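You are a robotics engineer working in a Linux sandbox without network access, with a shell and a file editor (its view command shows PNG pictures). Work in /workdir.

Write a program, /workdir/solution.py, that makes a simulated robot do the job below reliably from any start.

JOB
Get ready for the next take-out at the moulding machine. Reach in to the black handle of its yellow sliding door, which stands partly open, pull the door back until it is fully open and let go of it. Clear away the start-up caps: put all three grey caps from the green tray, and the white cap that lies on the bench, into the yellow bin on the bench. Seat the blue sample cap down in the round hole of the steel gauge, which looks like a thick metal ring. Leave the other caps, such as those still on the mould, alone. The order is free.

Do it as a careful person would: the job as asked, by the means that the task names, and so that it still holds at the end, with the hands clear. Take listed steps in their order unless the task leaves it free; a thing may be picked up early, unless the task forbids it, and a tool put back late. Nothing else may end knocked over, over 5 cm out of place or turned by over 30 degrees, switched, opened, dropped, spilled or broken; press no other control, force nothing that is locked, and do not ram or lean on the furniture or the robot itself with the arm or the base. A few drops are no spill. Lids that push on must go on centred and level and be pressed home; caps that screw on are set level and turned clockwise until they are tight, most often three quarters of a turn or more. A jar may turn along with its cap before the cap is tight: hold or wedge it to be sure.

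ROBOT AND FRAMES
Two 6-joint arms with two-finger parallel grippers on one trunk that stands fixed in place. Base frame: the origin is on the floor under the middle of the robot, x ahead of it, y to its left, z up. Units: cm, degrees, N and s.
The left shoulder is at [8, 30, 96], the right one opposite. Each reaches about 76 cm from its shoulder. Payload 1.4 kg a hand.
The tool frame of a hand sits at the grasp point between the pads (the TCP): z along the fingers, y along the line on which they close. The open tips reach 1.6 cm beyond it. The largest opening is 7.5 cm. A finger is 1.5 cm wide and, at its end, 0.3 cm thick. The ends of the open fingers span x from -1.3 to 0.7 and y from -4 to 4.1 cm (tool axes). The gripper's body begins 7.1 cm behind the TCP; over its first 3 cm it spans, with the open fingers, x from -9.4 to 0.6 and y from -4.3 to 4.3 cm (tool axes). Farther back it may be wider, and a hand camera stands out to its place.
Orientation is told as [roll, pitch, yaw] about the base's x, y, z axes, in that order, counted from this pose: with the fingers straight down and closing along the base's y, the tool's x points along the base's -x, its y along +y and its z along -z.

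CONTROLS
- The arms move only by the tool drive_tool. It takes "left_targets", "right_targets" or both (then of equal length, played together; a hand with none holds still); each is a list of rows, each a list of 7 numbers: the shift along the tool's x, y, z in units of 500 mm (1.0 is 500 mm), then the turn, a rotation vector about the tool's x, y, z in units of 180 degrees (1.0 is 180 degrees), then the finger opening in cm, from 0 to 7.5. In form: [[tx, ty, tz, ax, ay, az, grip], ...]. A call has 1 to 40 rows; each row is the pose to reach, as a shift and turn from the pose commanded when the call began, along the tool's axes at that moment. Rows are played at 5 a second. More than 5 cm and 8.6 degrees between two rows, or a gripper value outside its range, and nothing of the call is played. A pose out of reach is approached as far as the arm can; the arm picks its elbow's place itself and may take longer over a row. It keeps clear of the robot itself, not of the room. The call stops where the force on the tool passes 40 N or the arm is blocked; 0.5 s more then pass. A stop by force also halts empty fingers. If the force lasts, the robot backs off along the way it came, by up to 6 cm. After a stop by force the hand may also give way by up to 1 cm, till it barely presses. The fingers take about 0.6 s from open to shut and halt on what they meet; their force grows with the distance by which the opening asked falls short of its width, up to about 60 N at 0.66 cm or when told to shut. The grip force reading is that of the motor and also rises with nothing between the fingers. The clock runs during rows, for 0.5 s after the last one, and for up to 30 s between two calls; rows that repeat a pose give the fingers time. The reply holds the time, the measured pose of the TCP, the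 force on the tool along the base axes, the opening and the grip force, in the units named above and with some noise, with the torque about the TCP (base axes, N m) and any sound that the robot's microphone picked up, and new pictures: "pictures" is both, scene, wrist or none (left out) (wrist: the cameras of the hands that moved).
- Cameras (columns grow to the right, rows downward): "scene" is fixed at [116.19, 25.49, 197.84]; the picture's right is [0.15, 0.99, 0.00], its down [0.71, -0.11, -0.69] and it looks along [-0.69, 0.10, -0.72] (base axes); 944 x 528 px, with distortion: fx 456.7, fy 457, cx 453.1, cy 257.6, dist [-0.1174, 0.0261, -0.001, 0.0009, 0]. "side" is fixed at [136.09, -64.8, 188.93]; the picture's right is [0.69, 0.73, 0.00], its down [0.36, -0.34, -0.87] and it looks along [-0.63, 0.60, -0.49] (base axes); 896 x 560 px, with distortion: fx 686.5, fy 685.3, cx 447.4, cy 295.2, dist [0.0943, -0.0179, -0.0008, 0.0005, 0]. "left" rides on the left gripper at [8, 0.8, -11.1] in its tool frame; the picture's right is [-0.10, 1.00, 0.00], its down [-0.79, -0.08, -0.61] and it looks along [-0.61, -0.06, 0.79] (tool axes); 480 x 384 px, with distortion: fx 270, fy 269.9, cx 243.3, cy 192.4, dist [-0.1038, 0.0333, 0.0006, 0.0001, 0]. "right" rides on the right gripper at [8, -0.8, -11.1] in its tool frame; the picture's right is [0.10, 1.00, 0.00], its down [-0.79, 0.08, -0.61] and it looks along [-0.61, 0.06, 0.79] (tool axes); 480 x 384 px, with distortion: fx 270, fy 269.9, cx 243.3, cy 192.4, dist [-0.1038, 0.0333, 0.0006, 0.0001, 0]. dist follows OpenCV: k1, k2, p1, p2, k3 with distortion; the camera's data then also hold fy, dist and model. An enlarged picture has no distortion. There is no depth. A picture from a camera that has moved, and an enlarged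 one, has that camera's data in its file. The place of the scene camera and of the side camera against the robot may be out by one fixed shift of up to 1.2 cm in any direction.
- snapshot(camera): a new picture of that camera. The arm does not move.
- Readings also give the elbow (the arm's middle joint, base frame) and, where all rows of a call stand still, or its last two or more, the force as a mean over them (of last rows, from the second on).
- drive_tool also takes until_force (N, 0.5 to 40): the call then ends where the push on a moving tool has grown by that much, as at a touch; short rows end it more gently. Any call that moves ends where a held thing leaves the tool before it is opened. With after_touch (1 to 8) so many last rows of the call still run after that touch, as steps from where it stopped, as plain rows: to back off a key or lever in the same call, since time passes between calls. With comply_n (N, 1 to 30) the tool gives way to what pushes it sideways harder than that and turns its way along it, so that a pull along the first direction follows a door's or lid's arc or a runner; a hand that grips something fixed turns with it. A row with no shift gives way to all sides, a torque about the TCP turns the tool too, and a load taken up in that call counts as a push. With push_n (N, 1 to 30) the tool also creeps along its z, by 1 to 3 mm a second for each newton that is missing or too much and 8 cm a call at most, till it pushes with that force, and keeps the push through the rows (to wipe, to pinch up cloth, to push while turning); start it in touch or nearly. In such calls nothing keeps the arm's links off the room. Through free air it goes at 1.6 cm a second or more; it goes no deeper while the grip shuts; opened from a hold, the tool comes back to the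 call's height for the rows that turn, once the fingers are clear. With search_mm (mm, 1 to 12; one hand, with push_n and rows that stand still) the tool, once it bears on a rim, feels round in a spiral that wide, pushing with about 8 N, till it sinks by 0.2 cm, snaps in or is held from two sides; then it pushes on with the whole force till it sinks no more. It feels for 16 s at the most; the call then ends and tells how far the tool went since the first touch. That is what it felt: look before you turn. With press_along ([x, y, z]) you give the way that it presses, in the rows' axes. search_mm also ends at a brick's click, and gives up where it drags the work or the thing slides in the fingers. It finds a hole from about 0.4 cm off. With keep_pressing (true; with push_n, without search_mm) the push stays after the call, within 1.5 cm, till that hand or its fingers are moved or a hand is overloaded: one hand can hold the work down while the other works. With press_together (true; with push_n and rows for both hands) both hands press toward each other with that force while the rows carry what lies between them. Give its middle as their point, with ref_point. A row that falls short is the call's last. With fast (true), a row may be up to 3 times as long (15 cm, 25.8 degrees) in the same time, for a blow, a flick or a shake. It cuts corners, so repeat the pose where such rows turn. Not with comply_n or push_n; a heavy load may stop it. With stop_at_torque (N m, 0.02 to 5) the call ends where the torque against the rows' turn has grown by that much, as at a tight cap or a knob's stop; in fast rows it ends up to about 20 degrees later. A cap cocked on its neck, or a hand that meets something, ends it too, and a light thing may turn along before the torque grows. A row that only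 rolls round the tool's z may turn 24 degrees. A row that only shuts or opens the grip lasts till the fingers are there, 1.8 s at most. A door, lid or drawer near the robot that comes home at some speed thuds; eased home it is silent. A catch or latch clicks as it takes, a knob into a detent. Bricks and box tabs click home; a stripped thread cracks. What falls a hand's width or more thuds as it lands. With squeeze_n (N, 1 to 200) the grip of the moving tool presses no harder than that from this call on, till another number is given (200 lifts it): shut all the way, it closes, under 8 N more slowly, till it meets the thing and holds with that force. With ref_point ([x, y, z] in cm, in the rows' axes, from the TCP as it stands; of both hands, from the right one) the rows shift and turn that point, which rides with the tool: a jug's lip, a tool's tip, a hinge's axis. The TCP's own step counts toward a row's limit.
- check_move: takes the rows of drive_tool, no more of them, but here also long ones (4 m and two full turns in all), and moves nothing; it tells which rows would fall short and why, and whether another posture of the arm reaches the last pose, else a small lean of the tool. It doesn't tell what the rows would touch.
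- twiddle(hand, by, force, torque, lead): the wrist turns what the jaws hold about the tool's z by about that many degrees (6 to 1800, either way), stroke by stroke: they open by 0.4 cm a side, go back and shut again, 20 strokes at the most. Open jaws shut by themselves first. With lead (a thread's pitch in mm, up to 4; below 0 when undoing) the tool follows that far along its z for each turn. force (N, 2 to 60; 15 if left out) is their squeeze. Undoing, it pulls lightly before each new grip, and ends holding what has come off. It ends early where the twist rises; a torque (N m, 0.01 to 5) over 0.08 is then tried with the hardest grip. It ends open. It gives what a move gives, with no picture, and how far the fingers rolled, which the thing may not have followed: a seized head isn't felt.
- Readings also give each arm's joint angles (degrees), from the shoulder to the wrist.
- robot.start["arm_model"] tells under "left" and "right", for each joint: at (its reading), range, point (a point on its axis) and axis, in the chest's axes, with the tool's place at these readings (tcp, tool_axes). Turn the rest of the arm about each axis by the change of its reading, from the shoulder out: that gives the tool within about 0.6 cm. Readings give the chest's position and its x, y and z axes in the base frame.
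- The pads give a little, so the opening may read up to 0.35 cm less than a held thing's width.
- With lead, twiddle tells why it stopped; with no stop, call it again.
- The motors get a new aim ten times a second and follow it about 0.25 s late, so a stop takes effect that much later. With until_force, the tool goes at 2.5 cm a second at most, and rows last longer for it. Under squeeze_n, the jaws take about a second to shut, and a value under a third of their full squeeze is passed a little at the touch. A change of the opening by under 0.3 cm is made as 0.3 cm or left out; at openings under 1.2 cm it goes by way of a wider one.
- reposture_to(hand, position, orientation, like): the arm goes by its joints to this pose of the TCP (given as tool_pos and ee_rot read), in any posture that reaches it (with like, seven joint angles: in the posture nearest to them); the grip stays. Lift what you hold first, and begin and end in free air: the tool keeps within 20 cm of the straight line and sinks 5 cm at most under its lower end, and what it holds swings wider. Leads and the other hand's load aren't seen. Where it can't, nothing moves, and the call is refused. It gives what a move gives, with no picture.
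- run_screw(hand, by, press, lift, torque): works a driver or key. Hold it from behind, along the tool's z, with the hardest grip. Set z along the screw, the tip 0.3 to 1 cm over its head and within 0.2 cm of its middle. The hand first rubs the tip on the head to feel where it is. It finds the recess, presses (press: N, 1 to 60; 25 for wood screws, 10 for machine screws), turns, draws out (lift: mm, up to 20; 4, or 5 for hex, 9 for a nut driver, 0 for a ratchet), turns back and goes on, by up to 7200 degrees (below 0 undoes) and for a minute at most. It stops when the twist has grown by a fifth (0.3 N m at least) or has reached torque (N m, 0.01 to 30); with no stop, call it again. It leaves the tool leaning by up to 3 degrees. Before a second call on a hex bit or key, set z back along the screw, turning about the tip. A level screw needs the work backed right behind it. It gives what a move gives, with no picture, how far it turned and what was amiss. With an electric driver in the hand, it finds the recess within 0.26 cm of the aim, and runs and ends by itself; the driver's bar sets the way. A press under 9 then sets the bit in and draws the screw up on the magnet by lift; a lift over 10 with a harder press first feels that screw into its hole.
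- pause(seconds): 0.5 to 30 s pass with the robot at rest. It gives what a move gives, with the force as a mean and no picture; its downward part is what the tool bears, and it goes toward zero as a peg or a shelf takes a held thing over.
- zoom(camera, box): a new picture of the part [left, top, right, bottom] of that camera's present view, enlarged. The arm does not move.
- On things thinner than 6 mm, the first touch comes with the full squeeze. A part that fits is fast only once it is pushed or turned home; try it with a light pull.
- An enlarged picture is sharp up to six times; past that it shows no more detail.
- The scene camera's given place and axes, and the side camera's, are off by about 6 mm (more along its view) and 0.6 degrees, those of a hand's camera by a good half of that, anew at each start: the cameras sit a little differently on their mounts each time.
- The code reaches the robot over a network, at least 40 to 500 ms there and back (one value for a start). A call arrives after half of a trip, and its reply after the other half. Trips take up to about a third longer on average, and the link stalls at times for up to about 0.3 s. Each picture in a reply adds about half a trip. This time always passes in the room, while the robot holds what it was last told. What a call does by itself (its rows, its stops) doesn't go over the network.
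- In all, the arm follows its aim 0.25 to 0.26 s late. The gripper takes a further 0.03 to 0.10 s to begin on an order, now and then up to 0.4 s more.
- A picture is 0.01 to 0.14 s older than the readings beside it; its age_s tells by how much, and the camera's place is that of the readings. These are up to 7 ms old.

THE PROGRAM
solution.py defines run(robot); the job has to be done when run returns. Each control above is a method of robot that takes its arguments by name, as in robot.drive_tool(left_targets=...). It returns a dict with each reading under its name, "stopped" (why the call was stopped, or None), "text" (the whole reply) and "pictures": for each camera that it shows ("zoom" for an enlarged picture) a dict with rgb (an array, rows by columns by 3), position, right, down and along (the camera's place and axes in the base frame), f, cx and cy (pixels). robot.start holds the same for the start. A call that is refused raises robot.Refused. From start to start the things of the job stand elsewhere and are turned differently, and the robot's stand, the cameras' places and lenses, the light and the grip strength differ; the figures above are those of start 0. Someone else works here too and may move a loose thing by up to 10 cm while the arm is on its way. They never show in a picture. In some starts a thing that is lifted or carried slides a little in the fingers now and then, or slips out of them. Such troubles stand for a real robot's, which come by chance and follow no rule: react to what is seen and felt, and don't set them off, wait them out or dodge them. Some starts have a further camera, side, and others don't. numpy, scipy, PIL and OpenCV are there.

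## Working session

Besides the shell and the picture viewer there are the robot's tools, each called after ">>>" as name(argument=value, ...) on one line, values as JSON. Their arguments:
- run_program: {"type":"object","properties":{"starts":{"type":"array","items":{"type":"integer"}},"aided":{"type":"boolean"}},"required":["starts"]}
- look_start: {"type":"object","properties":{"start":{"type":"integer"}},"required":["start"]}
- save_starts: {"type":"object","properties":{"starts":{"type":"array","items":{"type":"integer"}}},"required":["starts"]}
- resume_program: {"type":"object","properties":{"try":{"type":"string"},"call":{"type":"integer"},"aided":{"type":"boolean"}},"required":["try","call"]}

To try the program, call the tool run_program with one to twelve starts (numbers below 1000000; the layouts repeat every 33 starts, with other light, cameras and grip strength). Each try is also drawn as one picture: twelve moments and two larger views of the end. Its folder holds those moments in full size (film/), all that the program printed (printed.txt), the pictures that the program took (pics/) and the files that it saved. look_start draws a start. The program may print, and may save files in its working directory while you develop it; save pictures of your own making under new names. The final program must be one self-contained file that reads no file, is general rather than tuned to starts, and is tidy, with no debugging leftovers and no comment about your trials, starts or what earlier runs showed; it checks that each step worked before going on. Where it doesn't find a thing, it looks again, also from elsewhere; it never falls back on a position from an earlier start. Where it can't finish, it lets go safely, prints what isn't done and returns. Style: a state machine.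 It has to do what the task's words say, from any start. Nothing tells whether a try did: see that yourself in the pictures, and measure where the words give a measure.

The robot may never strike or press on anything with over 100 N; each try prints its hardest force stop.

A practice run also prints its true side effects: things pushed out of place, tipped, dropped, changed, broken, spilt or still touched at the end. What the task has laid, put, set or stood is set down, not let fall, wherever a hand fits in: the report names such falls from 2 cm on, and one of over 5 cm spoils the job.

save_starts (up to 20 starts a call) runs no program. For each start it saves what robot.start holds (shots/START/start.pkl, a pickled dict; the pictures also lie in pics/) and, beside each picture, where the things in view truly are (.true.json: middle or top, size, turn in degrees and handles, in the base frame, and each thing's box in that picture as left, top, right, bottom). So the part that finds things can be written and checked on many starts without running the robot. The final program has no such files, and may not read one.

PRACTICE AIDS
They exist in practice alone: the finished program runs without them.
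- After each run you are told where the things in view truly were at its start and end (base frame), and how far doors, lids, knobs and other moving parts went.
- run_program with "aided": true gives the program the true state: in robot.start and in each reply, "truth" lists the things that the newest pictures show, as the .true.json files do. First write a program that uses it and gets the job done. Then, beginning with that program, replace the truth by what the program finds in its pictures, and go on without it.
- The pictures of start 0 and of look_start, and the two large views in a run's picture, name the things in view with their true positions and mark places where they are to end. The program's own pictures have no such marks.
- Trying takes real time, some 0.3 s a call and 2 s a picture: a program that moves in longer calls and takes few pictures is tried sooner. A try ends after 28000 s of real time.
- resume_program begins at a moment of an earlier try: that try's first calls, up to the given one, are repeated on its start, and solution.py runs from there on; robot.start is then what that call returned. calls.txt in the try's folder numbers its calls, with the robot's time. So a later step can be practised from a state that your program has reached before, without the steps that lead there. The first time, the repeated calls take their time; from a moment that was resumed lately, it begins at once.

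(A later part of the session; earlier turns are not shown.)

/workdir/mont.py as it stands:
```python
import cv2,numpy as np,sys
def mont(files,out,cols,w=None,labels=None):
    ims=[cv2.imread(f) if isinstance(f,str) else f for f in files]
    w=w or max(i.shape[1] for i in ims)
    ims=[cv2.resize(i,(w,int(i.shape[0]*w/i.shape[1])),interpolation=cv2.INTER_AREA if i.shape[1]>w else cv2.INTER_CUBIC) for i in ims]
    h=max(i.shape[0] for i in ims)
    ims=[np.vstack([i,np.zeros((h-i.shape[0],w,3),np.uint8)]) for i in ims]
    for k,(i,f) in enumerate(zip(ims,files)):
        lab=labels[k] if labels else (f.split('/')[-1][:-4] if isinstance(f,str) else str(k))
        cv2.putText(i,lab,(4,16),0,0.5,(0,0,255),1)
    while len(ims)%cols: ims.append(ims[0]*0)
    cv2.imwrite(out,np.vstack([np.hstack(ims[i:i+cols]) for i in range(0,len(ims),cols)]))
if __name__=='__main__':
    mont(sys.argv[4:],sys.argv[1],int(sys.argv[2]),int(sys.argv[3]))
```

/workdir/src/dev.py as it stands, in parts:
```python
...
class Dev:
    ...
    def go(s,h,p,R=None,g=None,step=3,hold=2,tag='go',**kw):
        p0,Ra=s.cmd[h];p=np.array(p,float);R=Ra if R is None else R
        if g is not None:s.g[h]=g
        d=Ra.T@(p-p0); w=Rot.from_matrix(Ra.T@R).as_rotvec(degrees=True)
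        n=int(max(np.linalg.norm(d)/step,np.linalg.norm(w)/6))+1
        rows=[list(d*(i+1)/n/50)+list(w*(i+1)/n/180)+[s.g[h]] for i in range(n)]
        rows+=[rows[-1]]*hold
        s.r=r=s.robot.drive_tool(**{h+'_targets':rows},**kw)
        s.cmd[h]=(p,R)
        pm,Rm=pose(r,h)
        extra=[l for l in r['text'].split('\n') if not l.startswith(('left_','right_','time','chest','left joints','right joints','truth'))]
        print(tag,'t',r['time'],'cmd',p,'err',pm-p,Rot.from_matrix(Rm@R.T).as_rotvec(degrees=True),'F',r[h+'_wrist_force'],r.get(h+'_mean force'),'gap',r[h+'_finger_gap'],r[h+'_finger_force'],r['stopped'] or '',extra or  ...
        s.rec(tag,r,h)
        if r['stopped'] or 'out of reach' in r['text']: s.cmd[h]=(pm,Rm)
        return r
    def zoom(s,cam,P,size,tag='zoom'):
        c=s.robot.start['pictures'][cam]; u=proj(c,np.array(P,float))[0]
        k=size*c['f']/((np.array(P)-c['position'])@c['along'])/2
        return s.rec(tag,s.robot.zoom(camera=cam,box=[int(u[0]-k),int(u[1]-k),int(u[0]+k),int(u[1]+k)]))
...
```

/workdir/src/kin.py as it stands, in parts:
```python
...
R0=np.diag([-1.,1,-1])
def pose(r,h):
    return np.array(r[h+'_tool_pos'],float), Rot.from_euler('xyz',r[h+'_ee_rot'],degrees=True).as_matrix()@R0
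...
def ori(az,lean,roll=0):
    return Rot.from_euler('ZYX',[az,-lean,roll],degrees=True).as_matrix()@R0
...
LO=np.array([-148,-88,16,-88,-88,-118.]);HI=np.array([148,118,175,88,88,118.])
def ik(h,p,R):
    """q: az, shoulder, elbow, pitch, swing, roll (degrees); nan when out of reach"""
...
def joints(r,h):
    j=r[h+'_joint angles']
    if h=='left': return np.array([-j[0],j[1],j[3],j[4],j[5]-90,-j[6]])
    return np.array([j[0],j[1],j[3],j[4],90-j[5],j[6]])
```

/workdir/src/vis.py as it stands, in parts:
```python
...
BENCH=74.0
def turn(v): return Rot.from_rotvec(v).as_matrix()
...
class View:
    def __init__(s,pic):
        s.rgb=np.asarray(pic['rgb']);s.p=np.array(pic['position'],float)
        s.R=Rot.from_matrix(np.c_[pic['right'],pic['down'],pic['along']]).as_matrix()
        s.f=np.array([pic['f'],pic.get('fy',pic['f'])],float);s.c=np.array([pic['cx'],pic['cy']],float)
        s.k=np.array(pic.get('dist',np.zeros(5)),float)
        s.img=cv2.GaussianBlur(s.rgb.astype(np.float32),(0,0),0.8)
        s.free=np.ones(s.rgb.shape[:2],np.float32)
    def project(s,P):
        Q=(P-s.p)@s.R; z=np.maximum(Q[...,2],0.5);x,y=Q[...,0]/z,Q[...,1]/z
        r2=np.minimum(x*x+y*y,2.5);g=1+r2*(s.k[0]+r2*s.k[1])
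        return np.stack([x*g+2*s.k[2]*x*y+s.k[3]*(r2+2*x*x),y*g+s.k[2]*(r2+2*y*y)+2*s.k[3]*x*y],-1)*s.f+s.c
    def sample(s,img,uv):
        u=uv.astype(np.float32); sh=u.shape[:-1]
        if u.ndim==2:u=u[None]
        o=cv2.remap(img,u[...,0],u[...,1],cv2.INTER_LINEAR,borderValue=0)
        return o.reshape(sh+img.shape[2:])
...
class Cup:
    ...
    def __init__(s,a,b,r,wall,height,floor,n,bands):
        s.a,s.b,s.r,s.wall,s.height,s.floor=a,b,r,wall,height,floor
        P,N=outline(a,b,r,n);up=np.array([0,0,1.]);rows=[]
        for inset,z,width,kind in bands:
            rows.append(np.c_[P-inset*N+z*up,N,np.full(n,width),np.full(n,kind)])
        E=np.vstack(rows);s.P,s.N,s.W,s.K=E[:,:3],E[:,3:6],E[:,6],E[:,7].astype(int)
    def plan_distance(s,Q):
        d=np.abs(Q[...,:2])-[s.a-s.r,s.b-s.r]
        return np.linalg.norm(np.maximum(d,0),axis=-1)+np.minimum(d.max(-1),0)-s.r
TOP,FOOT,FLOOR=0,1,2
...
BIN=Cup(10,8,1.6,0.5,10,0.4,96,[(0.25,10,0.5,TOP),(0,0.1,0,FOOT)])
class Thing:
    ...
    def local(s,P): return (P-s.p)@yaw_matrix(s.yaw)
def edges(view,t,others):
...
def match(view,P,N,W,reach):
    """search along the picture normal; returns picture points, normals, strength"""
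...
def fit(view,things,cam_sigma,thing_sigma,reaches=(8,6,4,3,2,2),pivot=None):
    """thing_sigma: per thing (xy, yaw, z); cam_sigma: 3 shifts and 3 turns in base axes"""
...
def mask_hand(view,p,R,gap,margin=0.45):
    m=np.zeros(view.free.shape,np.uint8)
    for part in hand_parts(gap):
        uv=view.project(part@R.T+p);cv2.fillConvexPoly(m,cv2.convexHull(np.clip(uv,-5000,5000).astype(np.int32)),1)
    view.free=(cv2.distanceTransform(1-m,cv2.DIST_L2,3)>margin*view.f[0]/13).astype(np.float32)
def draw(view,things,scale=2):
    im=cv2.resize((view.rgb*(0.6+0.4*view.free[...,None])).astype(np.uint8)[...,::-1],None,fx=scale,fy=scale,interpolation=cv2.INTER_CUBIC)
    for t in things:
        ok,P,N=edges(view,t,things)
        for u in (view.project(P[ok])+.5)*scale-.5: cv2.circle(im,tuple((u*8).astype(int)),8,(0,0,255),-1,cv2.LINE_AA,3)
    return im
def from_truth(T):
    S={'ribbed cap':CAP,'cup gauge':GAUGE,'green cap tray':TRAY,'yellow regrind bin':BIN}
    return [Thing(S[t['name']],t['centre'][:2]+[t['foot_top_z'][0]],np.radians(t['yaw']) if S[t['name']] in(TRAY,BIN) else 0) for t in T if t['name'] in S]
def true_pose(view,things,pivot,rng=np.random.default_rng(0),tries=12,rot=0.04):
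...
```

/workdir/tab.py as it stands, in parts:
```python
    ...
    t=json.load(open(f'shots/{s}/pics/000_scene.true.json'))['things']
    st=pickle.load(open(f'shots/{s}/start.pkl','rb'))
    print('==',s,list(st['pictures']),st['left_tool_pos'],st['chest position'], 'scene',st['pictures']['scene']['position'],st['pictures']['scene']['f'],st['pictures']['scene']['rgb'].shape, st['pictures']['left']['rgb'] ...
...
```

View /workdir/v/a.png

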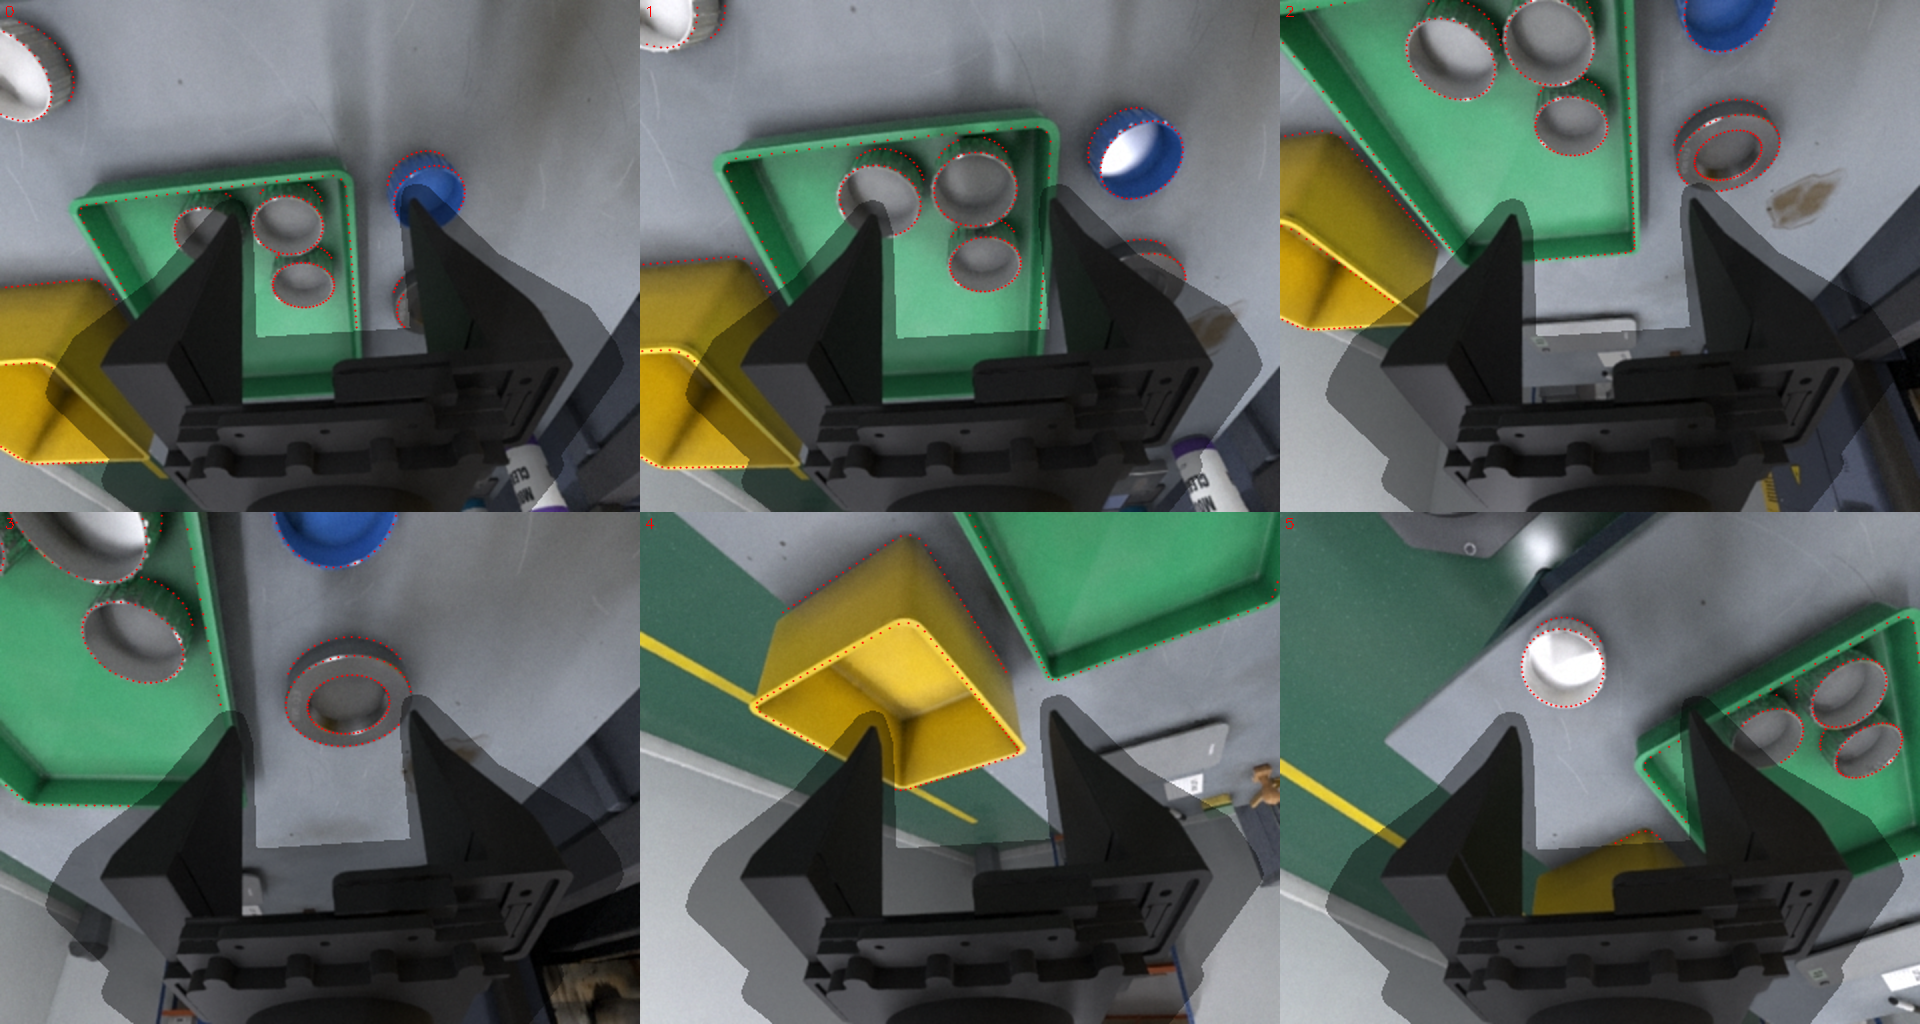

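```bash
cd /workdir; cat > t.py <<'E'
import sys,pickle,json,time;sys.path.insert(0,'src')
from kin import *
from vis import *
from mont import mont
from scipy.optimize import least_squares
np.set_printoptions(precision=3,suppress=True,linewidth=170)
# finger silhouettes: bundle adjustment of a polyline model
data=[]
for s in range(33):
    r=pickle.load(open(f'shots/{s}/start.pkl','rb'))
    for h in('left','right'): data.append((2*s+(h=='right'),h,r))
L=pickle.load(open('runs/004_start0/log.pkl','rb'))
for tag,c,r in L:
    if tag=='grip' and r['left_finger_gap']>1: data.append((0,'left',r))
V=[]
for k,h,r in data:
    v=View(r['pictures'][h]);p,R=pose(r,h);v.p=R.T@(v.p-p);v.R=R.T@v.R;v.p0,v.R0=v.p.copy(),v.R.copy();v.k_=k;v.g=r[h+'_finger_gap']/2;v.h=h
    v.lum=cv2.GaussianBlur(v.rgb.astype(np.float32).max(2),(0,0),0.7);V.append(v)
print(V[0].p,V[1].p,V[0].R,V[1].R)
ZS=np.array([1.6,0.5,-1,-2.5,-4,-5])
def model(m,g):
    zt=m[0];ys=m[1:7];P=[];T=[];O=[]
    for s in(1,-1):
        z=np.linspace(zt-.35,-4.7,14);zz=ZS.copy();zz[0]=zt
        f=lambda z:np.c_[z*0+0.7,s*(g+np.interp(-z,-zz,ys)),z]
        P.append(f(z));T.append(f(z+.01)-f(z));O.append(np.tile([0,s,0],(14,1)))
        t=np.linspace(.1,.9,10);a=np.array([-.4,s*(g+m[7]),zt]);b=np.array([-5.2,s*(g+m[8]),zt-4.8]);P.append(a+t[:,None]*(b-a));T.append(np.tile((b-a)*.002,(10,1)));O.append(np.tile([0,-s,0],(10,1)))
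        P.append([[.7,s*(g+.15),zt]]*3);T.append([[0,.01,0]]*3);O.append([[0,0,1]]*3)
    return np.vstack(P),np.vstack(T),np.vstack(O)
m=np.array([1.7,.3,.55,.9,1.5,2.3,2.9,0,.2]);X=np.zeros((66,6))
def put(v,x): v.p=v.p0+x[:3];v.R=turn(x[3:])@v.R0
def look(v,m,reach):
    P,T,O=model(m,v.g);uv=v.project(P);t=v.project(P+T)-uv;n=np.c_[t[:,1],-t[:,0]];n/=np.linalg.norm(n,axis=1)[:,None]
    n*=np.sign(((v.project(P+.01*O)-uv)*n).sum(1))[:,None]
    s=np.arange(-reach,reach+.1,.25);q=uv[:,None]+s[:,None]*n[:,None]
    a,b,c=[v.sample(v.lum,q+d*n[:,None]) for d in(1,-1,-3)]
    r=(a-b)/(c+15)**1.5*np.exp(-(s/reach)**2/2);i=r.argmax(1);k=np.arange(len(P))
    return q[k,i],n,np.clip((a-b)[k,i]/25,0.01,1)
SIG=np.array([.3,.3,.3,.006,.006,.006])
for it,reach in enumerate([18,14,10,8,6,4,3,3,3]):
    M=[]
    for v in V: put(v,X[v.k_]);M.append(look(v,m,reach))
    def res1(v,Mv,m,x): put(v,x);return ((v.project(model(m,v.g)[0])-Mv[0])*Mv[1]).sum(1)*Mv[2]
    for inner in range(3):
        n=9+66*6;H=np.zeros((n,n));g=np.zeros(n)
        for v,Mv in zip(V,M):
            x=X[v.k_];r=res1(v,Mv,m,x);J=np.stack([(res1(v,Mv,m+np.eye(9)[i]*1e-4,x)-r)/1e-4 for i in range(9)]+[(res1(v,Mv,m,x+np.eye(6)[i]*1e-5)-r)/1e-5 for i in range(6)],1)
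            w=1/(1+(r/(reach/4))**2)**2;idx=np.r_[0:9,9+6*v.k_:15+6*v.k_];H[np.ix_(idx,idx)]+=J.T@(w[:,None]*J);g[idx]+=J.T@(w*r)
        pr=np.r_[np.ones(9)*.01,np.tile(SIG**-2,66)];H+=np.diag(pr);g[9:]+=pr[9:]*X.ravel();d=-np.linalg.solve(H,g)
        m+=d[:9];X+=d[9:].reshape(-1,6)
    print(reach,m,np.median([np.median(np.abs(res1(v,Mv,m,X[v.k_]))) for v,Mv in zip(V,M)]))
print(X.mean(0),X.std(0));print(X[0:12]);print(X[0::2].mean(0),X[1::2].mean(0))
pickle.dump((m,X),open('fingers.pkl','wb'))
ims=[]
for v in [V[0],V[1],V[6],V[7],V[-1],V[30]]:
    put(v,X[v.k_]);im=cv2.resize(np.clip(v.rgb[120:320,60:440,::-1]*1.8,0,255).astype(np.uint8),None,fx=2.5,fy=2.5)
    for u in (v.project(model(m,v.g)[0])-[60,120]+.5)*2.5-.5: cv2.circle(im,tuple((u*8).astype(int)),12,(0,0,255),-1,cv2.LINE_AA,3)
    ims.append(im)
mont(ims,'v/a.png',2,800)
E
python3 t.py
```

```text
[  8.064   0.785 -11.174] [  8.04   -0.882 -11.1  ] [[-0.096 -0.786 -0.611]
 [ 0.995 -0.075 -0.059]
 [ 0.001 -0.613  0.79 ]] [[ 0.098 -0.786 -0.61 ]
 [ 0.995  0.077  0.061]
 [-0.    -0.613  0.79 ]]
18 [ 1.456  0.266  0.468  0.714  1.31   1.923  2.25  -0.077  0.259] 0.2627204352500639
14 [ 1.565  0.243  0.449  0.698  1.303  1.935  2.335 -0.068  0.286] 0.16461430072397765
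10 [ 1.525  0.239  0.432  0.679  1.275  1.91   2.314 -0.073  0.278] 0.17893685457706224
8 [ 1.514  0.236  0.429  0.675  1.269  1.904  2.31  -0.074  0.277] 0.19567536919992368
6 [ 1.512  0.237  0.428  0.674  1.269  1.903  2.309 -0.075  0.277] 0.18122964178895923
4 [ 1.509  0.236  0.427  0.674  1.266  1.902  2.308 -0.075  0.277] 0.17541049113761173
3 [ 1.496  0.235  0.424  0.669  1.262  1.896  2.305 -0.077  0.276] 0.14941162691818705
3 [ 1.492  0.232  0.422  0.666  1.257  1.893  2.3   -0.079  0.275] 0.15753671852488127
3 [ 1.496  0.235  0.424  0.669  1.261  1.897  2.302 -0.078  0.276] 0.15308551315749785
[ 0.051  0.033  0.055 -0.001  0.    -0.   ] [0.282 0.178 0.304 0.003 0.002 0.002]
[[ 0.242 -0.042 -0.661 -0.01  -0.003 -0.001]
 [ 0.194  0.096  0.006 -0.002  0.002  0.001]
 [-0.041 -0.204  0.218  0.     0.001  0.   ]
 [ 0.128  0.074 -0.039  0.001  0.002 -0.002]
 [ 0.493 -0.143 -0.22   0.003  0.003 -0.002]
 [-0.224  0.185 -0.208  0.002 -0.001 -0.003]
 [ 0.22  -0.175 -0.082 -0.004  0.001  0.003]
 [-0.313  0.112  0.628  0.001  0.002 -0.   ]
 [ 0.208  0.228 -0.261 -0.001  0.003 -0.003]
 [ 0.002 -0.296  0.332  0.002 -0.001  0.002]
 [-0.057 -0.218 -0.034  0.002 -0.    -0.   ]
 [-0.178  0.022  0.242 -0.001  0.002  0.002]]
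[ 0.065  0.039  0.026 -0.001  0.001 -0.001] [ 0.037  0.027  0.083 -0.001  0.     0.001]
```

View /workdir/v/a.png

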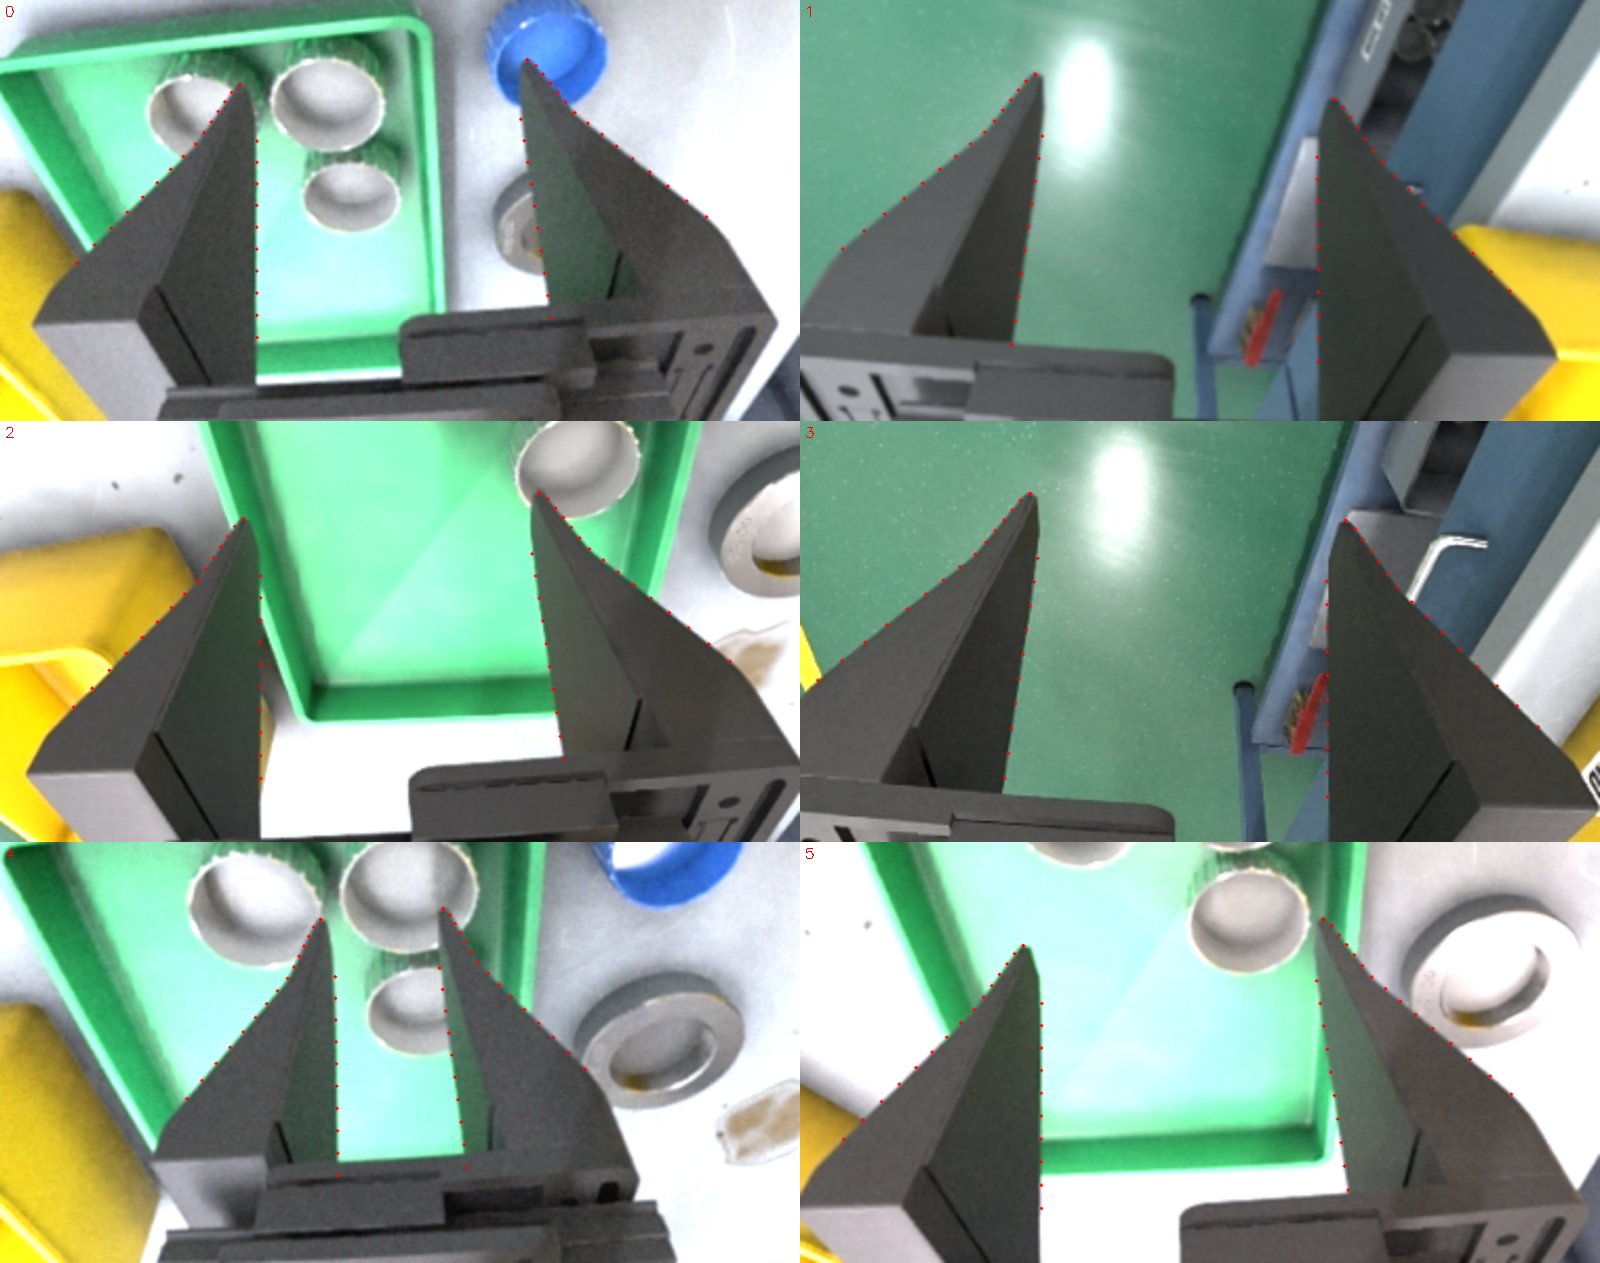

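```bash
cd /workdir; cat > t.py <<'E'
import sys,pickle,json,time;sys.path.insert(0,'src')
from kin import *
from vis import *
np.set_printoptions(precision=1,suppress=True,linewidth=190)
def line(a,b,d=0.6):
    a,b=np.array(a,float),np.array(b,float);return np.linspace(a,b,int(np.linalg.norm(b-a)/d)+2)
def hand_points(gap,side):
    P=[];g=gap/2
    for s in(1,-1):
        for path in([(.7,.25,1.6),(.7,.67,-1),(.7,2.3,-5),(.7,2.9,-6.2)],[(.7,0,1.6),(.7,.3,-6)],[(-.4,.25,1.6),(-3,.67,-1),(-5.2,1.6,-3.2),(-9.4,2.5,-4.8),(-9.4,2.9,-6.2),(.7,2.9,-6.2)]):
            for a,b in zip(path,path[1:]):P.append((line(a,b)+[0,g,0])*[1,s,1])
    P+=[line((.7,-g,-5.6),(.7,g,-5.6)),line((0,-4.6,-8.2),(0,4.6,-8.2)),line((-9.4,-4.6,-7),(-9.4,4.6,-7)),line((0,4.6,-7),(-9.4,4.6,-7)),line((0,-4.6,-7),(-9.4,-4.6,-7))]
    for a in range(0,360,45):P.append(line(*[(-4.4+2.9*np.cos(a/57.3),2.9*np.sin(a/57.3),z) for z in(-8,-19)],1.0))
    if CAM:
        P.append(line((-1.5,0,-11.4),(8,side*.8,-11.4)))
        P.append(np.array([(8.6+a*1.4,side*.8+b*1.05,-11.9+c*1.4) for a,c in((1,0),(-1,0),(0,1),(0,-1)) for b in(-1,0,1)]))
    return np.vstack(P)
RES=.25;X0=np.array([10,-60.])
gx,gy=np.meshgrid(np.arange(10,110,RES),np.arange(-60,80,RES),indexing='ij');G=np.stack([gx,gy,gx*0],-1)
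def hmap(things,m):
    H=np.full(gx.shape,BENCH)
    for t in things:
        d=t.shape.plan_distance(t.local(G));H=np.maximum(H,np.where(d<m,t.p[2]+np.where(d>-t.shape.wall-m,t.shape.height,t.shape.floor),0))
    return H
def height(H,P):
    i=np.clip(((P[...,:2]-X0)/RES+.5).astype(int),0,np.array(H.shape)-1);return H[i[...,0],i[...,1]]
ring=np.array([(2.9*np.cos(a),2.9*np.sin(a),z) for a in np.arange(20)*np.pi/10 for z in(-1.3,1.3)])
def release(h,H,b,kind,tg,rng,roll):
    Rg=ori(0,tg);off={'O':0,'W+':2.74,'W-':-2.74}[kind];c=np.array([0,off,.6])+Rg.T@[0,0,-.3 if kind=='O' else -.7]
    HP=hand_points(6.4 if kind=='O' else 1.2,1 if h=='left' else -1);CP=ring@Rg+c
    y0=30 if h=='left' else -30;az=np.degrees(np.arctan2(b.p[1]-y0,b.p[0]-6))
    mu=np.array([0,0,az,35,0.]);sd=np.array([4,4,30,18,15. if roll else 0])
    best=(99,)
    for it in range(6):
        x=mu+sd*rng.normal(size=(1500,5));R=ori_n(x[:,2],x[:,3],x[:,4]);ctr=b.p+np.c_[x[:,:2],x[:,0]*0];p=ctr-R@c;p[:,2]=0
        A=p[:,None]+HP@R.transpose(0,2,1);B=p[:,None]+CP@R.transpose(0,2,1)
        z=np.maximum((height(H,A)+.6-A[...,2]).max(1),(height(H,B)-B[...,2]).max(1));p[:,2]=z
        fall=z+(R@c)[:,2]-75.7;ok=b.shape.plan_distance(b.local(ctr))<-3.5
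        for dz in(0,8):
            q=ik(h,p+[0,0,dz],R);ok&=np.all((q>LO+[3,3,8,3,3,3])&(q<HI-3),1)
        tilt=np.degrees(np.arccos(np.clip((R@Rg.T)[:,2,2]*0+(R@(Rg.T@[0,0,1]))[:,2],-1,1)))
        cost=np.where(ok&(tilt<40),fall+tilt*.005,99);o=np.argsort(cost)[:60];o=o[cost[o]<99]
        if len(o)==0:continue
        if cost[o[0]]<best[0]:best=(cost[o[0]],fall[o[0]],x[o[0]]-[0,0,az,0,0],tilt[o[0]],ctr[o[0]])
        mu=x[o].mean(0);sd=x[o].std(0)*1.2+np.array([.1,.1,1,1,1 if roll else 0])
    return best
def ori_n(a,l,r): return Rot.from_euler('ZYX',np.c_[a,-l,r],degrees=True).as_matrix()@R0
rng=np.random.default_rng(0)
for s in [0,1,2,3,4,6,9,12,13,15,22,25,27,29]:
    T=from_truth(json.load(open(f'shots/{s}/pics/000_scene.true.json'))['things']);b=[t for t in T if t.shape is BIN][0];H=hmap(T,.7)
    h='left' if b.p[1]>0 else 'right';print(s,h,b.p[:2],round(np.degrees(b.yaw)),end=' | ')
    for CAM in(1,0):
      for kind in('O','W+','W-') if CAM else('O',):
        for roll in(0,1):
            r=release(h,H,b,kind,25,rng,roll);print(kind,'%.1f'%r[1] if len(r)>1 else '--',r[2][2:].round().astype(int) if len(r)>1 and roll else '',end=' ')
    print()
E
time python3 t.py
```

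```text
0 right [62.6 -1.3] 0 | O 0.3  O 0.4 [-20  33  -1] W+ 0.2  W+ 0.3 [-29  30   2] W- 0.3  W- 0.3 [-13  31   0] O 0.4  O 0.5 [-2 34  2] 
1 right [60.9 -8.5] 60 | O 0.2  O 0.2 [-27  28   0] W+ 0.0  W+ 0.0 [15 25  0] W- 0.0  W- 0.0 [21 25  0] O 0.2  O 0.2 [-41  29   0] 
2 right [ 73.5 -14.5] 171 | O 1.1  O 1.1 [-21  51   2] W+ 1.0  W+ 1.1 [-6 50 -7] W- 1.1  W- 1.1 [-36  46  14] O 1.1  O 1.1 [-26  50   9] 
3 left [58.3  9.1] 6 | O 0.2  O 0.2 [-42  25   0] W+ 0.0  W+ 0.0 [17 25  0] W- 0.0  W- 0.0 [-38  25   0] O 0.2  O 0.2 [23 23  0] 
4 left [65.8  3.2] -139 | O 0.7  O 0.7 [-23  38  10] W+ 0.7  W+ 0.6 [-26  38   5] W- 0.7  W- 0.7 [-33  39   6] O 0.7  O 0.8 [-22  41   5] 
6 right [62.8 -3.7] -110 | O 0.5  O 0.6 [-37  36   7] W+ 0.3  W+ 0.4 [11 32  3] W- 0.4  W- 0.4 [-24  32   4] O 0.5  O 0.5 [-6 35  2] 
9 right [ 76.3 -20.8] -55 | O 2.4  O 2.1 [ 42  57 -20] W+ 1.4  W+ 1.4 [ 41  52 -28] W- 1.4  W- 1.5 [18 58  2] O 1.5  O 1.4 [ 25  59 -16] 
12 left [67.5  0.8] 171 | O 0.9  O 0.9 [13 44 -4] W+ 0.8  W+ 0.9 [18 43 -6] W- 0.8  W- 0.9 [21 45  2] O 0.9  O 1.0 [11 46 -1] 
13 right [ 53.9 -12.8] -148 | O 0.2  O 0.2 [-66  25   0] W+ 0.0  W+ 0.0 [ 6 25  0] W- 0.0  W- 0.0 [ 0 25  0] O 0.2  O 0.2 [-73  25   0] 
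15 right [61.8 -3.3] 36 | O 0.2  O 0.2 [ 5 28  0] W+ 0.0  W+ 0.0 [ 5 25  0] W- 0.0  W- 0.0 [10 25  0] O 0.2  O 0.2 [12 29  0] 
22 left [75.8  6.1] 152 | O 2.8  O 2.8 [-16  64   8] W+ 2.2  W+ 4.1 [-4 60 -8] W- 2.3  W- 1.8 [-24  61  18] O 4.3  O 4.6 [-3 62  1] 
25 right [ 74.9 -23.4] 8 | O 0.9  O 1.0 [10 48 -1] W+ 0.9  W+ 1.0 [ 8 47 -4] W- 0.9  W- 1.0 [ 1 46  1] O 0.9  O 1.0 [ 6 48  0] 
27 right [59.9 -0.3] 160 | O 0.3  O 0.3 [31 32 -1] W+ 0.2  W+ 0.2 [26 28 -1] W- 0.1  W- 0.2 [16 28 -3] O 0.3  O 0.4 [15 32  0] 
29 right [73.6 -7.1] -4 | O 2.0  O 1.7 [-34  56  15] W+ 1.3  W+ 1.3 [-11  56  -7] W- 1.3  W- 1.3 [-25  55   9] O 1.4  O 1.4 [-31  55  19] 
real	0m21.599s
user	0m20.211s
sys	0m0.879s
```

```bash
cd /workdir; cat > t.py <<'E'
import sys,pickle,json,time;sys.path.insert(0,'src')
from kin import *
import vis
from vis import *
from scipy.optimize import least_squares
np.set_printoptions(precision=2,suppress=True,linewidth=170)
m,X=pickle.load(open('fingers.pkl','rb'))
def mk(r,x):
    v=View(r['pictures']['left']);p,R=pose(r,'left');v.p=v.p+R@x[:3];v.R=R@turn(x[3:])@R.T@v.R;mask_hand(v,p,R,r['left_finger_gap'],.25);return v,p,R
L=pickle.load(open('runs/004_start0/log.pkl','rb'))
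D=[]
for tag,c,r in L:
    if tag in('start','view'): D.append((r,X[0],from_truth(L[0][2]['truth'])))
n0=len(D)
for s in range(1,33): D.append((pickle.load(open(f'shots/{s}/start.pkl','rb')),X[2*s],from_truth(json.load(open(f'shots/{s}/pics/000_left.true.json'))['things'])))
V=[]
for i,(r,x,th) in enumerate(D):
    v,p,R=mk(r,x);sc,dp,dr=true_pose(v,th,p);V.append((v,th,sc))
# shape offsets of the tray and bin rims
for it in range(3):
  out={}
  for (v,th,sc) in V:
    if sc<.45: continue
    for t in th:
        if t.shape is vis.TRAY or t.shape is vis.BIN:
            ok,P,N=edges(v,t,th);ok&=t.shape.K==TOP
            if ok.sum()<3: continue
            q,n,w=match(v,P[ok],N[ok],t.shape.W[ok],5);uv=v.project(P[ok]);g=((v.project(P[ok]+N[ok]*.01)-uv)*n).sum(1)/.01;gz=((v.project(P[ok]+[0,0,.01])-uv)*n).sum(1)/.01
            out.setdefault(t.shape.a,[]).append(np.c_[t.shape.N[ok][:,:2],g,gz,((q-uv)*n).sum(1),w])
  for k,o in out.items():
    o=np.vstack(o);f=lambda x:((x[0]*o[:,0]**2+x[1]*o[:,1]**2+x[2]*np.abs(2*o[:,0]*o[:,1]))*o[:,2]+x[3]*o[:,3]-o[:,4])*o[:,5]
    x=least_squares(f,np.zeros(4),loss='cauchy',f_scale=.5).x;print(k,len(o),x)
    S=vis.TRAY if k>12 else vis.BIN
    if k>12: S.__init__(S.a+x[0],S.b+x[1],S.r-x[2]/.41,.6,3.5,.4,120,[(.3,3.5,.6,TOP)])
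    else: S.__init__(S.a+x[0],S.b+x[1],S.r-x[2]/.41,.6,10,.4,96,[(.3,10,.6,TOP),(0,.1,0,FOOT)])
    print(S.a,S.b,S.r)
  V=[]
  for i,(r,x,th) in enumerate(D):
    v,p,R=mk(r,x);sc,dp,dr=true_pose(v,th,p);V.append((v,th,sc))
    if it==2: print(i-n0+1 if i>=n0 else 'v',p,joints(r,'left').round(0),'%.2f'%sc,dp,dr)
from mont import mont
mont([draw(V[i][0],V[i][1]) for i in(2,5,10,11,n0+2,n0+18)],'v/a.png',3,640)
E
python3 t.py
```

```text
10 1355 [ 0.02  0.04  0.09 -0.02]
10.02296296271466 8.037113999986715 1.3706049747492108
14.5 2417 [ 0.18  0.22  0.03 -0.11]
14.67828441353838 10.723133241022312 1.3340236208776846
10.02296296271466 1348 [ 0.11  0.11  0.02 -0.06]
10.130949892528683 8.143468044219388 1.3113829469856635
14.67828441353838 2405 [ 0.04  0.03 -0.02 -0.01]
14.713469585467516 10.750393310797426 1.3790812133839225
10.130949892528683 1346 [ 0.04  0.06 -0.02 -0.03]
10.171272116884253 8.204795709203884 1.3544466969492357
14.713469585467516 2400 [ 0.02  0.02 -0.01  0.  ]
14.735576989096238 10.771093049419282 1.3925846757916813
v [39.67 30.15 88.53] [-0. 27. 93. 60.  0.  0.] 0.62 [ 0.14 -0.03  0.22] [ 0.43 -1.51  0.23]
v [39.88 30.06 91.41] [-0. 27. 87. 68.  0.  0.] 0.63 [ 0.18 -0.17  0.22] [ 0.87 -1.28  0.39]
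v [43.76 26.25 86.22] [-5. 38. 82. 61.  0. -5.] 0.61 [ 0.17 -0.01  0.24] [ 0.31 -1.29  0.53]
v [43.9  25.87 85.71] [ -5.  29.  95.  48.   5. -34.] 0.58 [ 0.05 -0.35  0.17] [ 0.83 -1.77  0.46]
v [43.94 26.2  85.7 ] [-7. 29. 95. 47. -4. 23.] 0.57 [ 0.07 -0.05  0.24] [ 0.43 -1.26  0.56]
v [47.75 29.83 91.28] [-0. 25. 89. 47. -0.  0.] 0.61 [-0.14 -0.2   0.26] [ 0.28 -1.61  0.28]
v [51.95 37.75 85.4 ] [10. 42. 74. 48.  0. -0.] 0.56 [-0.12 -0.17  0.27] [ 0.53 -1.61  0.29]
v [54.85 36.2  85.45] [ 8. 36. 87. 27. -3.  6.] 0.56 [-0.26  0.09  0.3 ] [ 0.31 -1.5   0.8 ]
v [59.58 29.94 89.14] [ 0. 36. 83. 22. -0.  0.] 0.61 [-0.41 -0.01  0.35] [ 0.13 -1.43  0.63]
v [57.88 19.92 92.36] [-11.  41.  64.  44.   0.  -1.] 0.62 [-0.08 -0.06  0.4 ] [-0.07 -0.89  0.41]
v [52.02 10.11 94.41] [-23.  40.  59.  56.  -0.   1.] 0.60 [ 0.17 -0.26  0.48] [ 0.58 -0.23  0.54]
v [55.97  2.24 94.41] [-29.  49.  48.  48.  -1.   1.] 0.68 [ 0.04 -0.15  0.04] [-0.44 -1.29  0.54]
v [45.09 19.84 93.7 ] [-15.  31.  74.  65.  -0.   0.] 0.60 [ 0.09 -0.37  0.19] [ 0.15 -1.71  0.59]
v [33.91 14.01 87.77] [-30.  25.  98.  58.   0.   0.] 0.57 [ 0.22 -0.46 -0.08] [ 0.49 -1.55  0.48]
v [43.96 26.03 86.21] [-5. 37. 82. 60.  0. -5.] 0.61 [ 0.14 -0.15  0.24] [ 0.29 -1.37  0.43]
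1 [39.94 29.94 88.55] [-0. 27. 93. 60.  0.  0.] 0.63 [ 0.1  -0.13  0.13] [0.42 3.33 0.6 ]
2 [39.79 30.34 88.55] [ 0. 27. 93. 60.  0.  0.] 0.65 [ 0.   -0.11  0.18] [0.54 0.76 2.6 ]
3 [39.63 30.02 88.75] [ 0. 26. 93. 60. -0.  0.] 0.54 [ 0.61 -0.56 -0.2 ] [ 0.62 -0.1   0.04]
4 [39.6  30.03 88.68] [ 0. 27. 93. 60. -0.  0.] 0.57 [ 0.15 -0.11  0.06] [ 2.24 -2.39  3.14]
5 [39.73 29.96 88.62] [-0. 27. 93. 60.  0.  0.] 0.68 [ 0.12 -0.11  0.02] [-2.08 -0.05  0.87]
6 [39.39 30.25 89.04] [ 0. 26. 93. 62.  0.  0.] 0.63 [ 0.07 -0.1   0.12] [-0.81 -3.29 -0.39]
7 [39.81 29.98 88.55] [-0. 27. 93. 60.  0.  0.] 0.62 [0.11 0.02 0.14] [-0.39  1.23 -3.88]
8 [39.73 30.05 88.61] [ 0. 27. 93. 60. -0.  0.] 0.63 [ 0.11  0.06 -0.02] [ 0.02  0.26 -1.48]
9 [39.71 30.23 88.54] [ 0. 27. 93. 60.  0.  0.] 0.62 [ 0.51  0.23 -0.19] [ 0.35 -0.45 -2.42]
10 [39.72 29.98 88.54] [-0. 27. 93. 60.  0.  0.] 0.63 [0.15 0.01 0.09] [-0.2  -0.19 -3.83]
11 [39.67 29.97 88.48] [-0. 27. 93. 60.  0.  0.] 0.59 [ 0.13 -0.14  0.19] [-0.11 -1.34 -0.42]
12 [39.85 30.1  88.51] [-0. 27. 93. 60.  0.  0.] 0.64 [ 0.14 -0.04  0.2 ] [-0.39  2.13 -0.35]
13 [39.8  29.87 88.49] [-0. 27. 93. 60.  0.  0.] 0.59 [-0.06 -0.09  0.21] [ 2.77  0.42 -0.65]
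14 [39.97 29.94 88.61] [-0. 27. 93. 60.  0.  0.] 0.62 [ 0.02 -0.12  0.12] [ 2.23  2.95 -0.04]
15 [39.82 30.07 88.55] [ 0. 27. 93. 60. -0.  0.] 0.61 [ 0.04 -0.07  0.12] [0.3  0.23 0.62]
16 [39.65 30.11 88.66] [-0. 27. 93. 60.  0.  0.] 0.66 [ 0.11 -0.01  0.03] [ 0.28 -1.74  0.45]
17 [39.62 30.27 88.58] [ 0. 27. 93. 60.  0.  0.] 0.62 [-0.02 -0.06  0.22] [-0.98 -2.53  1.63]
18 [39.89 29.9  88.48] [-0. 27. 93. 60.  0.  0.] 0.65 [ 0.08 -0.15  0.13] [ 2.37  2.49 -1.08]
19 [39.85 30.03 88.59] [ 0. 27. 93. 60. -0.  0.] 0.66 [0.06 0.03 0.06] [-1.19  2.08  0.44]
20 [39.65 29.96 88.58] [-0. 27. 93. 60.  0.  0.] 0.65 [ 0.1  -0.09  0.1 ] [ 0.09 -2.23 -0.29]
21 [39.37 29.94 89.12] [-0. 26. 92. 62.  0.  0.] 0.64 [ 0.1  -0.15 -0.03] [ 0.26 -4.41 -1.27]
22 [39.71 29.99 88.5 ] [-0. 27. 93. 60.  0.  0.] 0.60 [ 0.18 -0.06  0.2 ] [-0.68 -0.79  0.38]
23 [39.81 30.08 88.59] [ 0. 27. 93. 60. -0.  0.] 0.58 [0.14 0.06 0.19] [ 3.38  0.67 -1.99]
24 [39.76 29.96 88.52] [-0. 27. 93. 60.  0.  0.] 0.58 [ 0.16 -0.02  0.13] [-0.31  0.44 -1.77]
25 [39.92 30.22 88.49] [ 0. 27. 93. 60.  0.  0.] 0.55 [0.39 0.41 1.5 ] [-0.02  1.69 -1.05]
26 [39.92 30.02 88.61] [ 0. 26. 93. 60. -0.  0.] 0.55 [ 0.19 -0.09  0.18] [-1.14  3.29  1.79]
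27 [39.83 29.98 88.58] [-0. 27. 93. 60.  0.  0.] 0.68 [ 0.01 -0.1   0.03] [1.13 0.67 0.06]
28 [39.8  30.03 88.59] [ 0. 27. 93. 60. -0.  0.] 0.64 [0.13 0.08 0.12] [-1.96 -0.01 -0.37]
29 [39.77 29.95 88.52] [-0. 27. 93. 60.  0.  0.] 0.70 [ 0.08 -0.21  0.35] [ 0.61  0.52 -1.04]
30 [39.76 30.08 88.6 ] [ 0. 27. 93. 60. -0.  0.] 0.57 [ 0.19 -0.07  0.18] [0.27 0.12 1.38]
31 [39.81 30.02 88.54] [ 0. 27. 93. 60. -0.  0.] 0.61 [0.14 0.02 0.14] [-2.63  2.19  3.04]
32 [39.31 29.95 89.08] [-0. 26. 92. 62.  0.  0.] 0.61 [ 0.11 -0.08  0.25] [ 0.11 -3.6   1.13]
```

```bash
cd /workdir; sed -i 's/^TRAY=.*/TRAY=Cup(14.73,10.76,1.39,0.6,3.5,0.4,120,[(0.3,3.5,0.6,TOP)])/; s/^BIN=.*/BIN=Cup(10.18,8.21,1.35,0.6,10,0.4,96,[(0.3,10,0.6,TOP),(0.2,0.1,0,FOOT)])/' src/vis.py
cat > t.py <<'E'
import sys,pickle,json,time;sys.path.insert(0,'src')
from kin import *
from vis import *
np.set_printoptions(precision=2,suppress=True,linewidth=170)
L=pickle.load(open('runs/003_start0/log.pkl','rb'));th=from_truth(json.load(open('shots/0/pics/000_left.true.json'))['things'])
C=[]
for i in(2,3):
    v=View(L[i][1]['pictures']['zoom']);p0,R0_=v.p.copy(),v.R.copy();c=np.array([55,30,76.])
    o=fit(v,th,[1,1,1,.008,.008,.008],[(0,0,0)]*len(th),(40,30,20,12,8,5,3,2,2));print(o[:2]);C.append((v.p,v.R))
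Z=[View(L[i][1]['pictures']['zoom']) for i in(0,1)];S=[View(pickle.load(open('shots/0/start.pkl','rb'))['pictures'][k]) for k in('scene','side')]
for v,c in zip(Z+S,C+C): v.p,v.R=c
from scipy.optimize import least_squares
def tri(V,U):
    o=least_squares(lambda P:np.concatenate([v.project(P)-u for v,u in zip(V,U)]),[50,60,110.]);return o.x,o.fun
def z(a,b): return tri(Z,[np.array(a)*944/900,(np.array(b)-[900,0])*896/900])
for n,a,b in[('topfoot',(549,138),(1440,117)),('topbend',(482,172),(1392,172)),('botbend',(440,305),(1362,398)),('botfoot',(476,324),(1400,412)),('wincorner',(434,250),(1274,384)),('label',(391,228),(1184,418))]: print(n,*z(a,b))
for n,a,b in[('doorcorner',(581,378),(626,370)),('win top',(631,104),(607,65)),('win left',(512,122),(391,177)),('bench corner',(535,318),(527,360)),('bench c2',(319,326),(322,474)),('beam',(198,301),(113,489))]: print(n,*tri(S,[a,b]))
im=np.hstack([cv2.resize(S[0].rgb[200:430,150:650],None,fx=2,fy=2)[:460],cv2.resize(S[1].rgb[300:530,50:700],None,fx=2,fy=2)[:460,:900]]);cv2.imwrite('v/a.png',im[...,::-1])
def on(v,u,ax,val):
    o=least_squares(lambda P:np.r_[v.project(P)-u,100*(P[ax]-val)],[50,40,100.]);return o.x
for u in[(74,432),(115,487),(437,345)]: print('beam',on(S[1],u,2,89.3))
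for u in[(462,267),(453,223),(199,298)]: print('beam',on(S[0],u,2,89.3))
E
python3 t.py
```

```text
(array([-0.53, -0.89, -0.64,  0.  , -0.  , -0.  ,  0.  ,  0.  ,  0.  ,  0.  ,  0.  ,  0.  ,  0.  ,  0.  ,  0.  ,  0.  ,  0.  ,  0.  ,  0.  ,  0.  ,  0.  ,  0.  ,  0.  ,
        0.  ,  0.  ,  0.  ,  0.  ,  0.  ,  0.  ,  0.  ,  0.  ,  0.  ,  0.  ,  0.  ,  0.  ,  0.  ,  0.  ,  0.  ]), [(48, 0.86114114423696), (0, 0.0), (48, 0.8101164172005196), (48, 0.79831234456673), (30, 0.7244359065447236), (0, 0.0), (35, 0.5278902838517793), (112, 0.5329323407279674)])
(array([-0.23, -0.14, -0.44,  0.  ,  0.  ,  0.01,  0.  ,  0.  ,  0.  ,  0.  ,  0.  ,  0.  ,  0.  ,  0.  ,  0.  ,  0.  ,  0.  ,  0.  ,  0.  ,  0.  ,  0.  ,  0.  ,  0.  ,
        0.  ,  0.  ,  0.  ,  0.  ,  0.  ,  0.  ,  0.  ,  0.  ,  0.  ,  0.  ,  0.  ,  0.  ,  0.  ,  0.  ,  0.  ]), [(48, 0.8562207649606662), (0, 0.0), (48, 0.8074574573424012), (16, 0.7587194308248387), (48, 0.7770897299944123), (0, 0.0), (47, 0.5506835093886212), (112, 0.5890034415143991)])
topfoot [ 54.5   69.99 133.84] [ 0.72  1.94 -1.4  -1.41]
topbend [ 54.26  65.44 130.85] [-0.02 -0.05  0.04  0.04]
botbend [ 53.43  66.42 113.04] [ 0.91  2.31 -1.62 -1.43]
botfoot [ 54.67  69.74 111.21] [ 1.03  2.59 -1.87 -1.58]
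wincorner [ 43.36  70.28 109.01] [-0.66 -1.73  1.14  1.07]
label [ 35.29  69.85 103.28] [ 0.07  0.17 -0.11 -0.11]
doorcorner [59.54 69.77 83.2 ] [ 0.5   1.11 -0.91 -0.64]
win top [ 43.89  69.18 157.5 ] [-0.01 -0.03  0.02  0.03]
win left [-35.15  70.1  110.41] [-0.94 -3.28  1.54  2.53]
bench corner [29.97 65.9  72.99] [ 0.07  0.19 -0.13 -0.12]
bench c2 [26.88 -4.63 74.03] [ 3.11  8.65 -4.56 -4.76]
beam [ 15.98 -43.14  86.49] [-1.23 -3.57  1.41  1.86]
beam [ -4.02 -43.37  89.3 ]
beam [ 18.32 -43.29  89.3 ]
beam [24.42 35.45 89.3 ]
beam [17.96 42.72 89.3 ]
beam [-3.33 43.06 89.3 ]
beam [ 18.85 -40.63  89.3 ]
```

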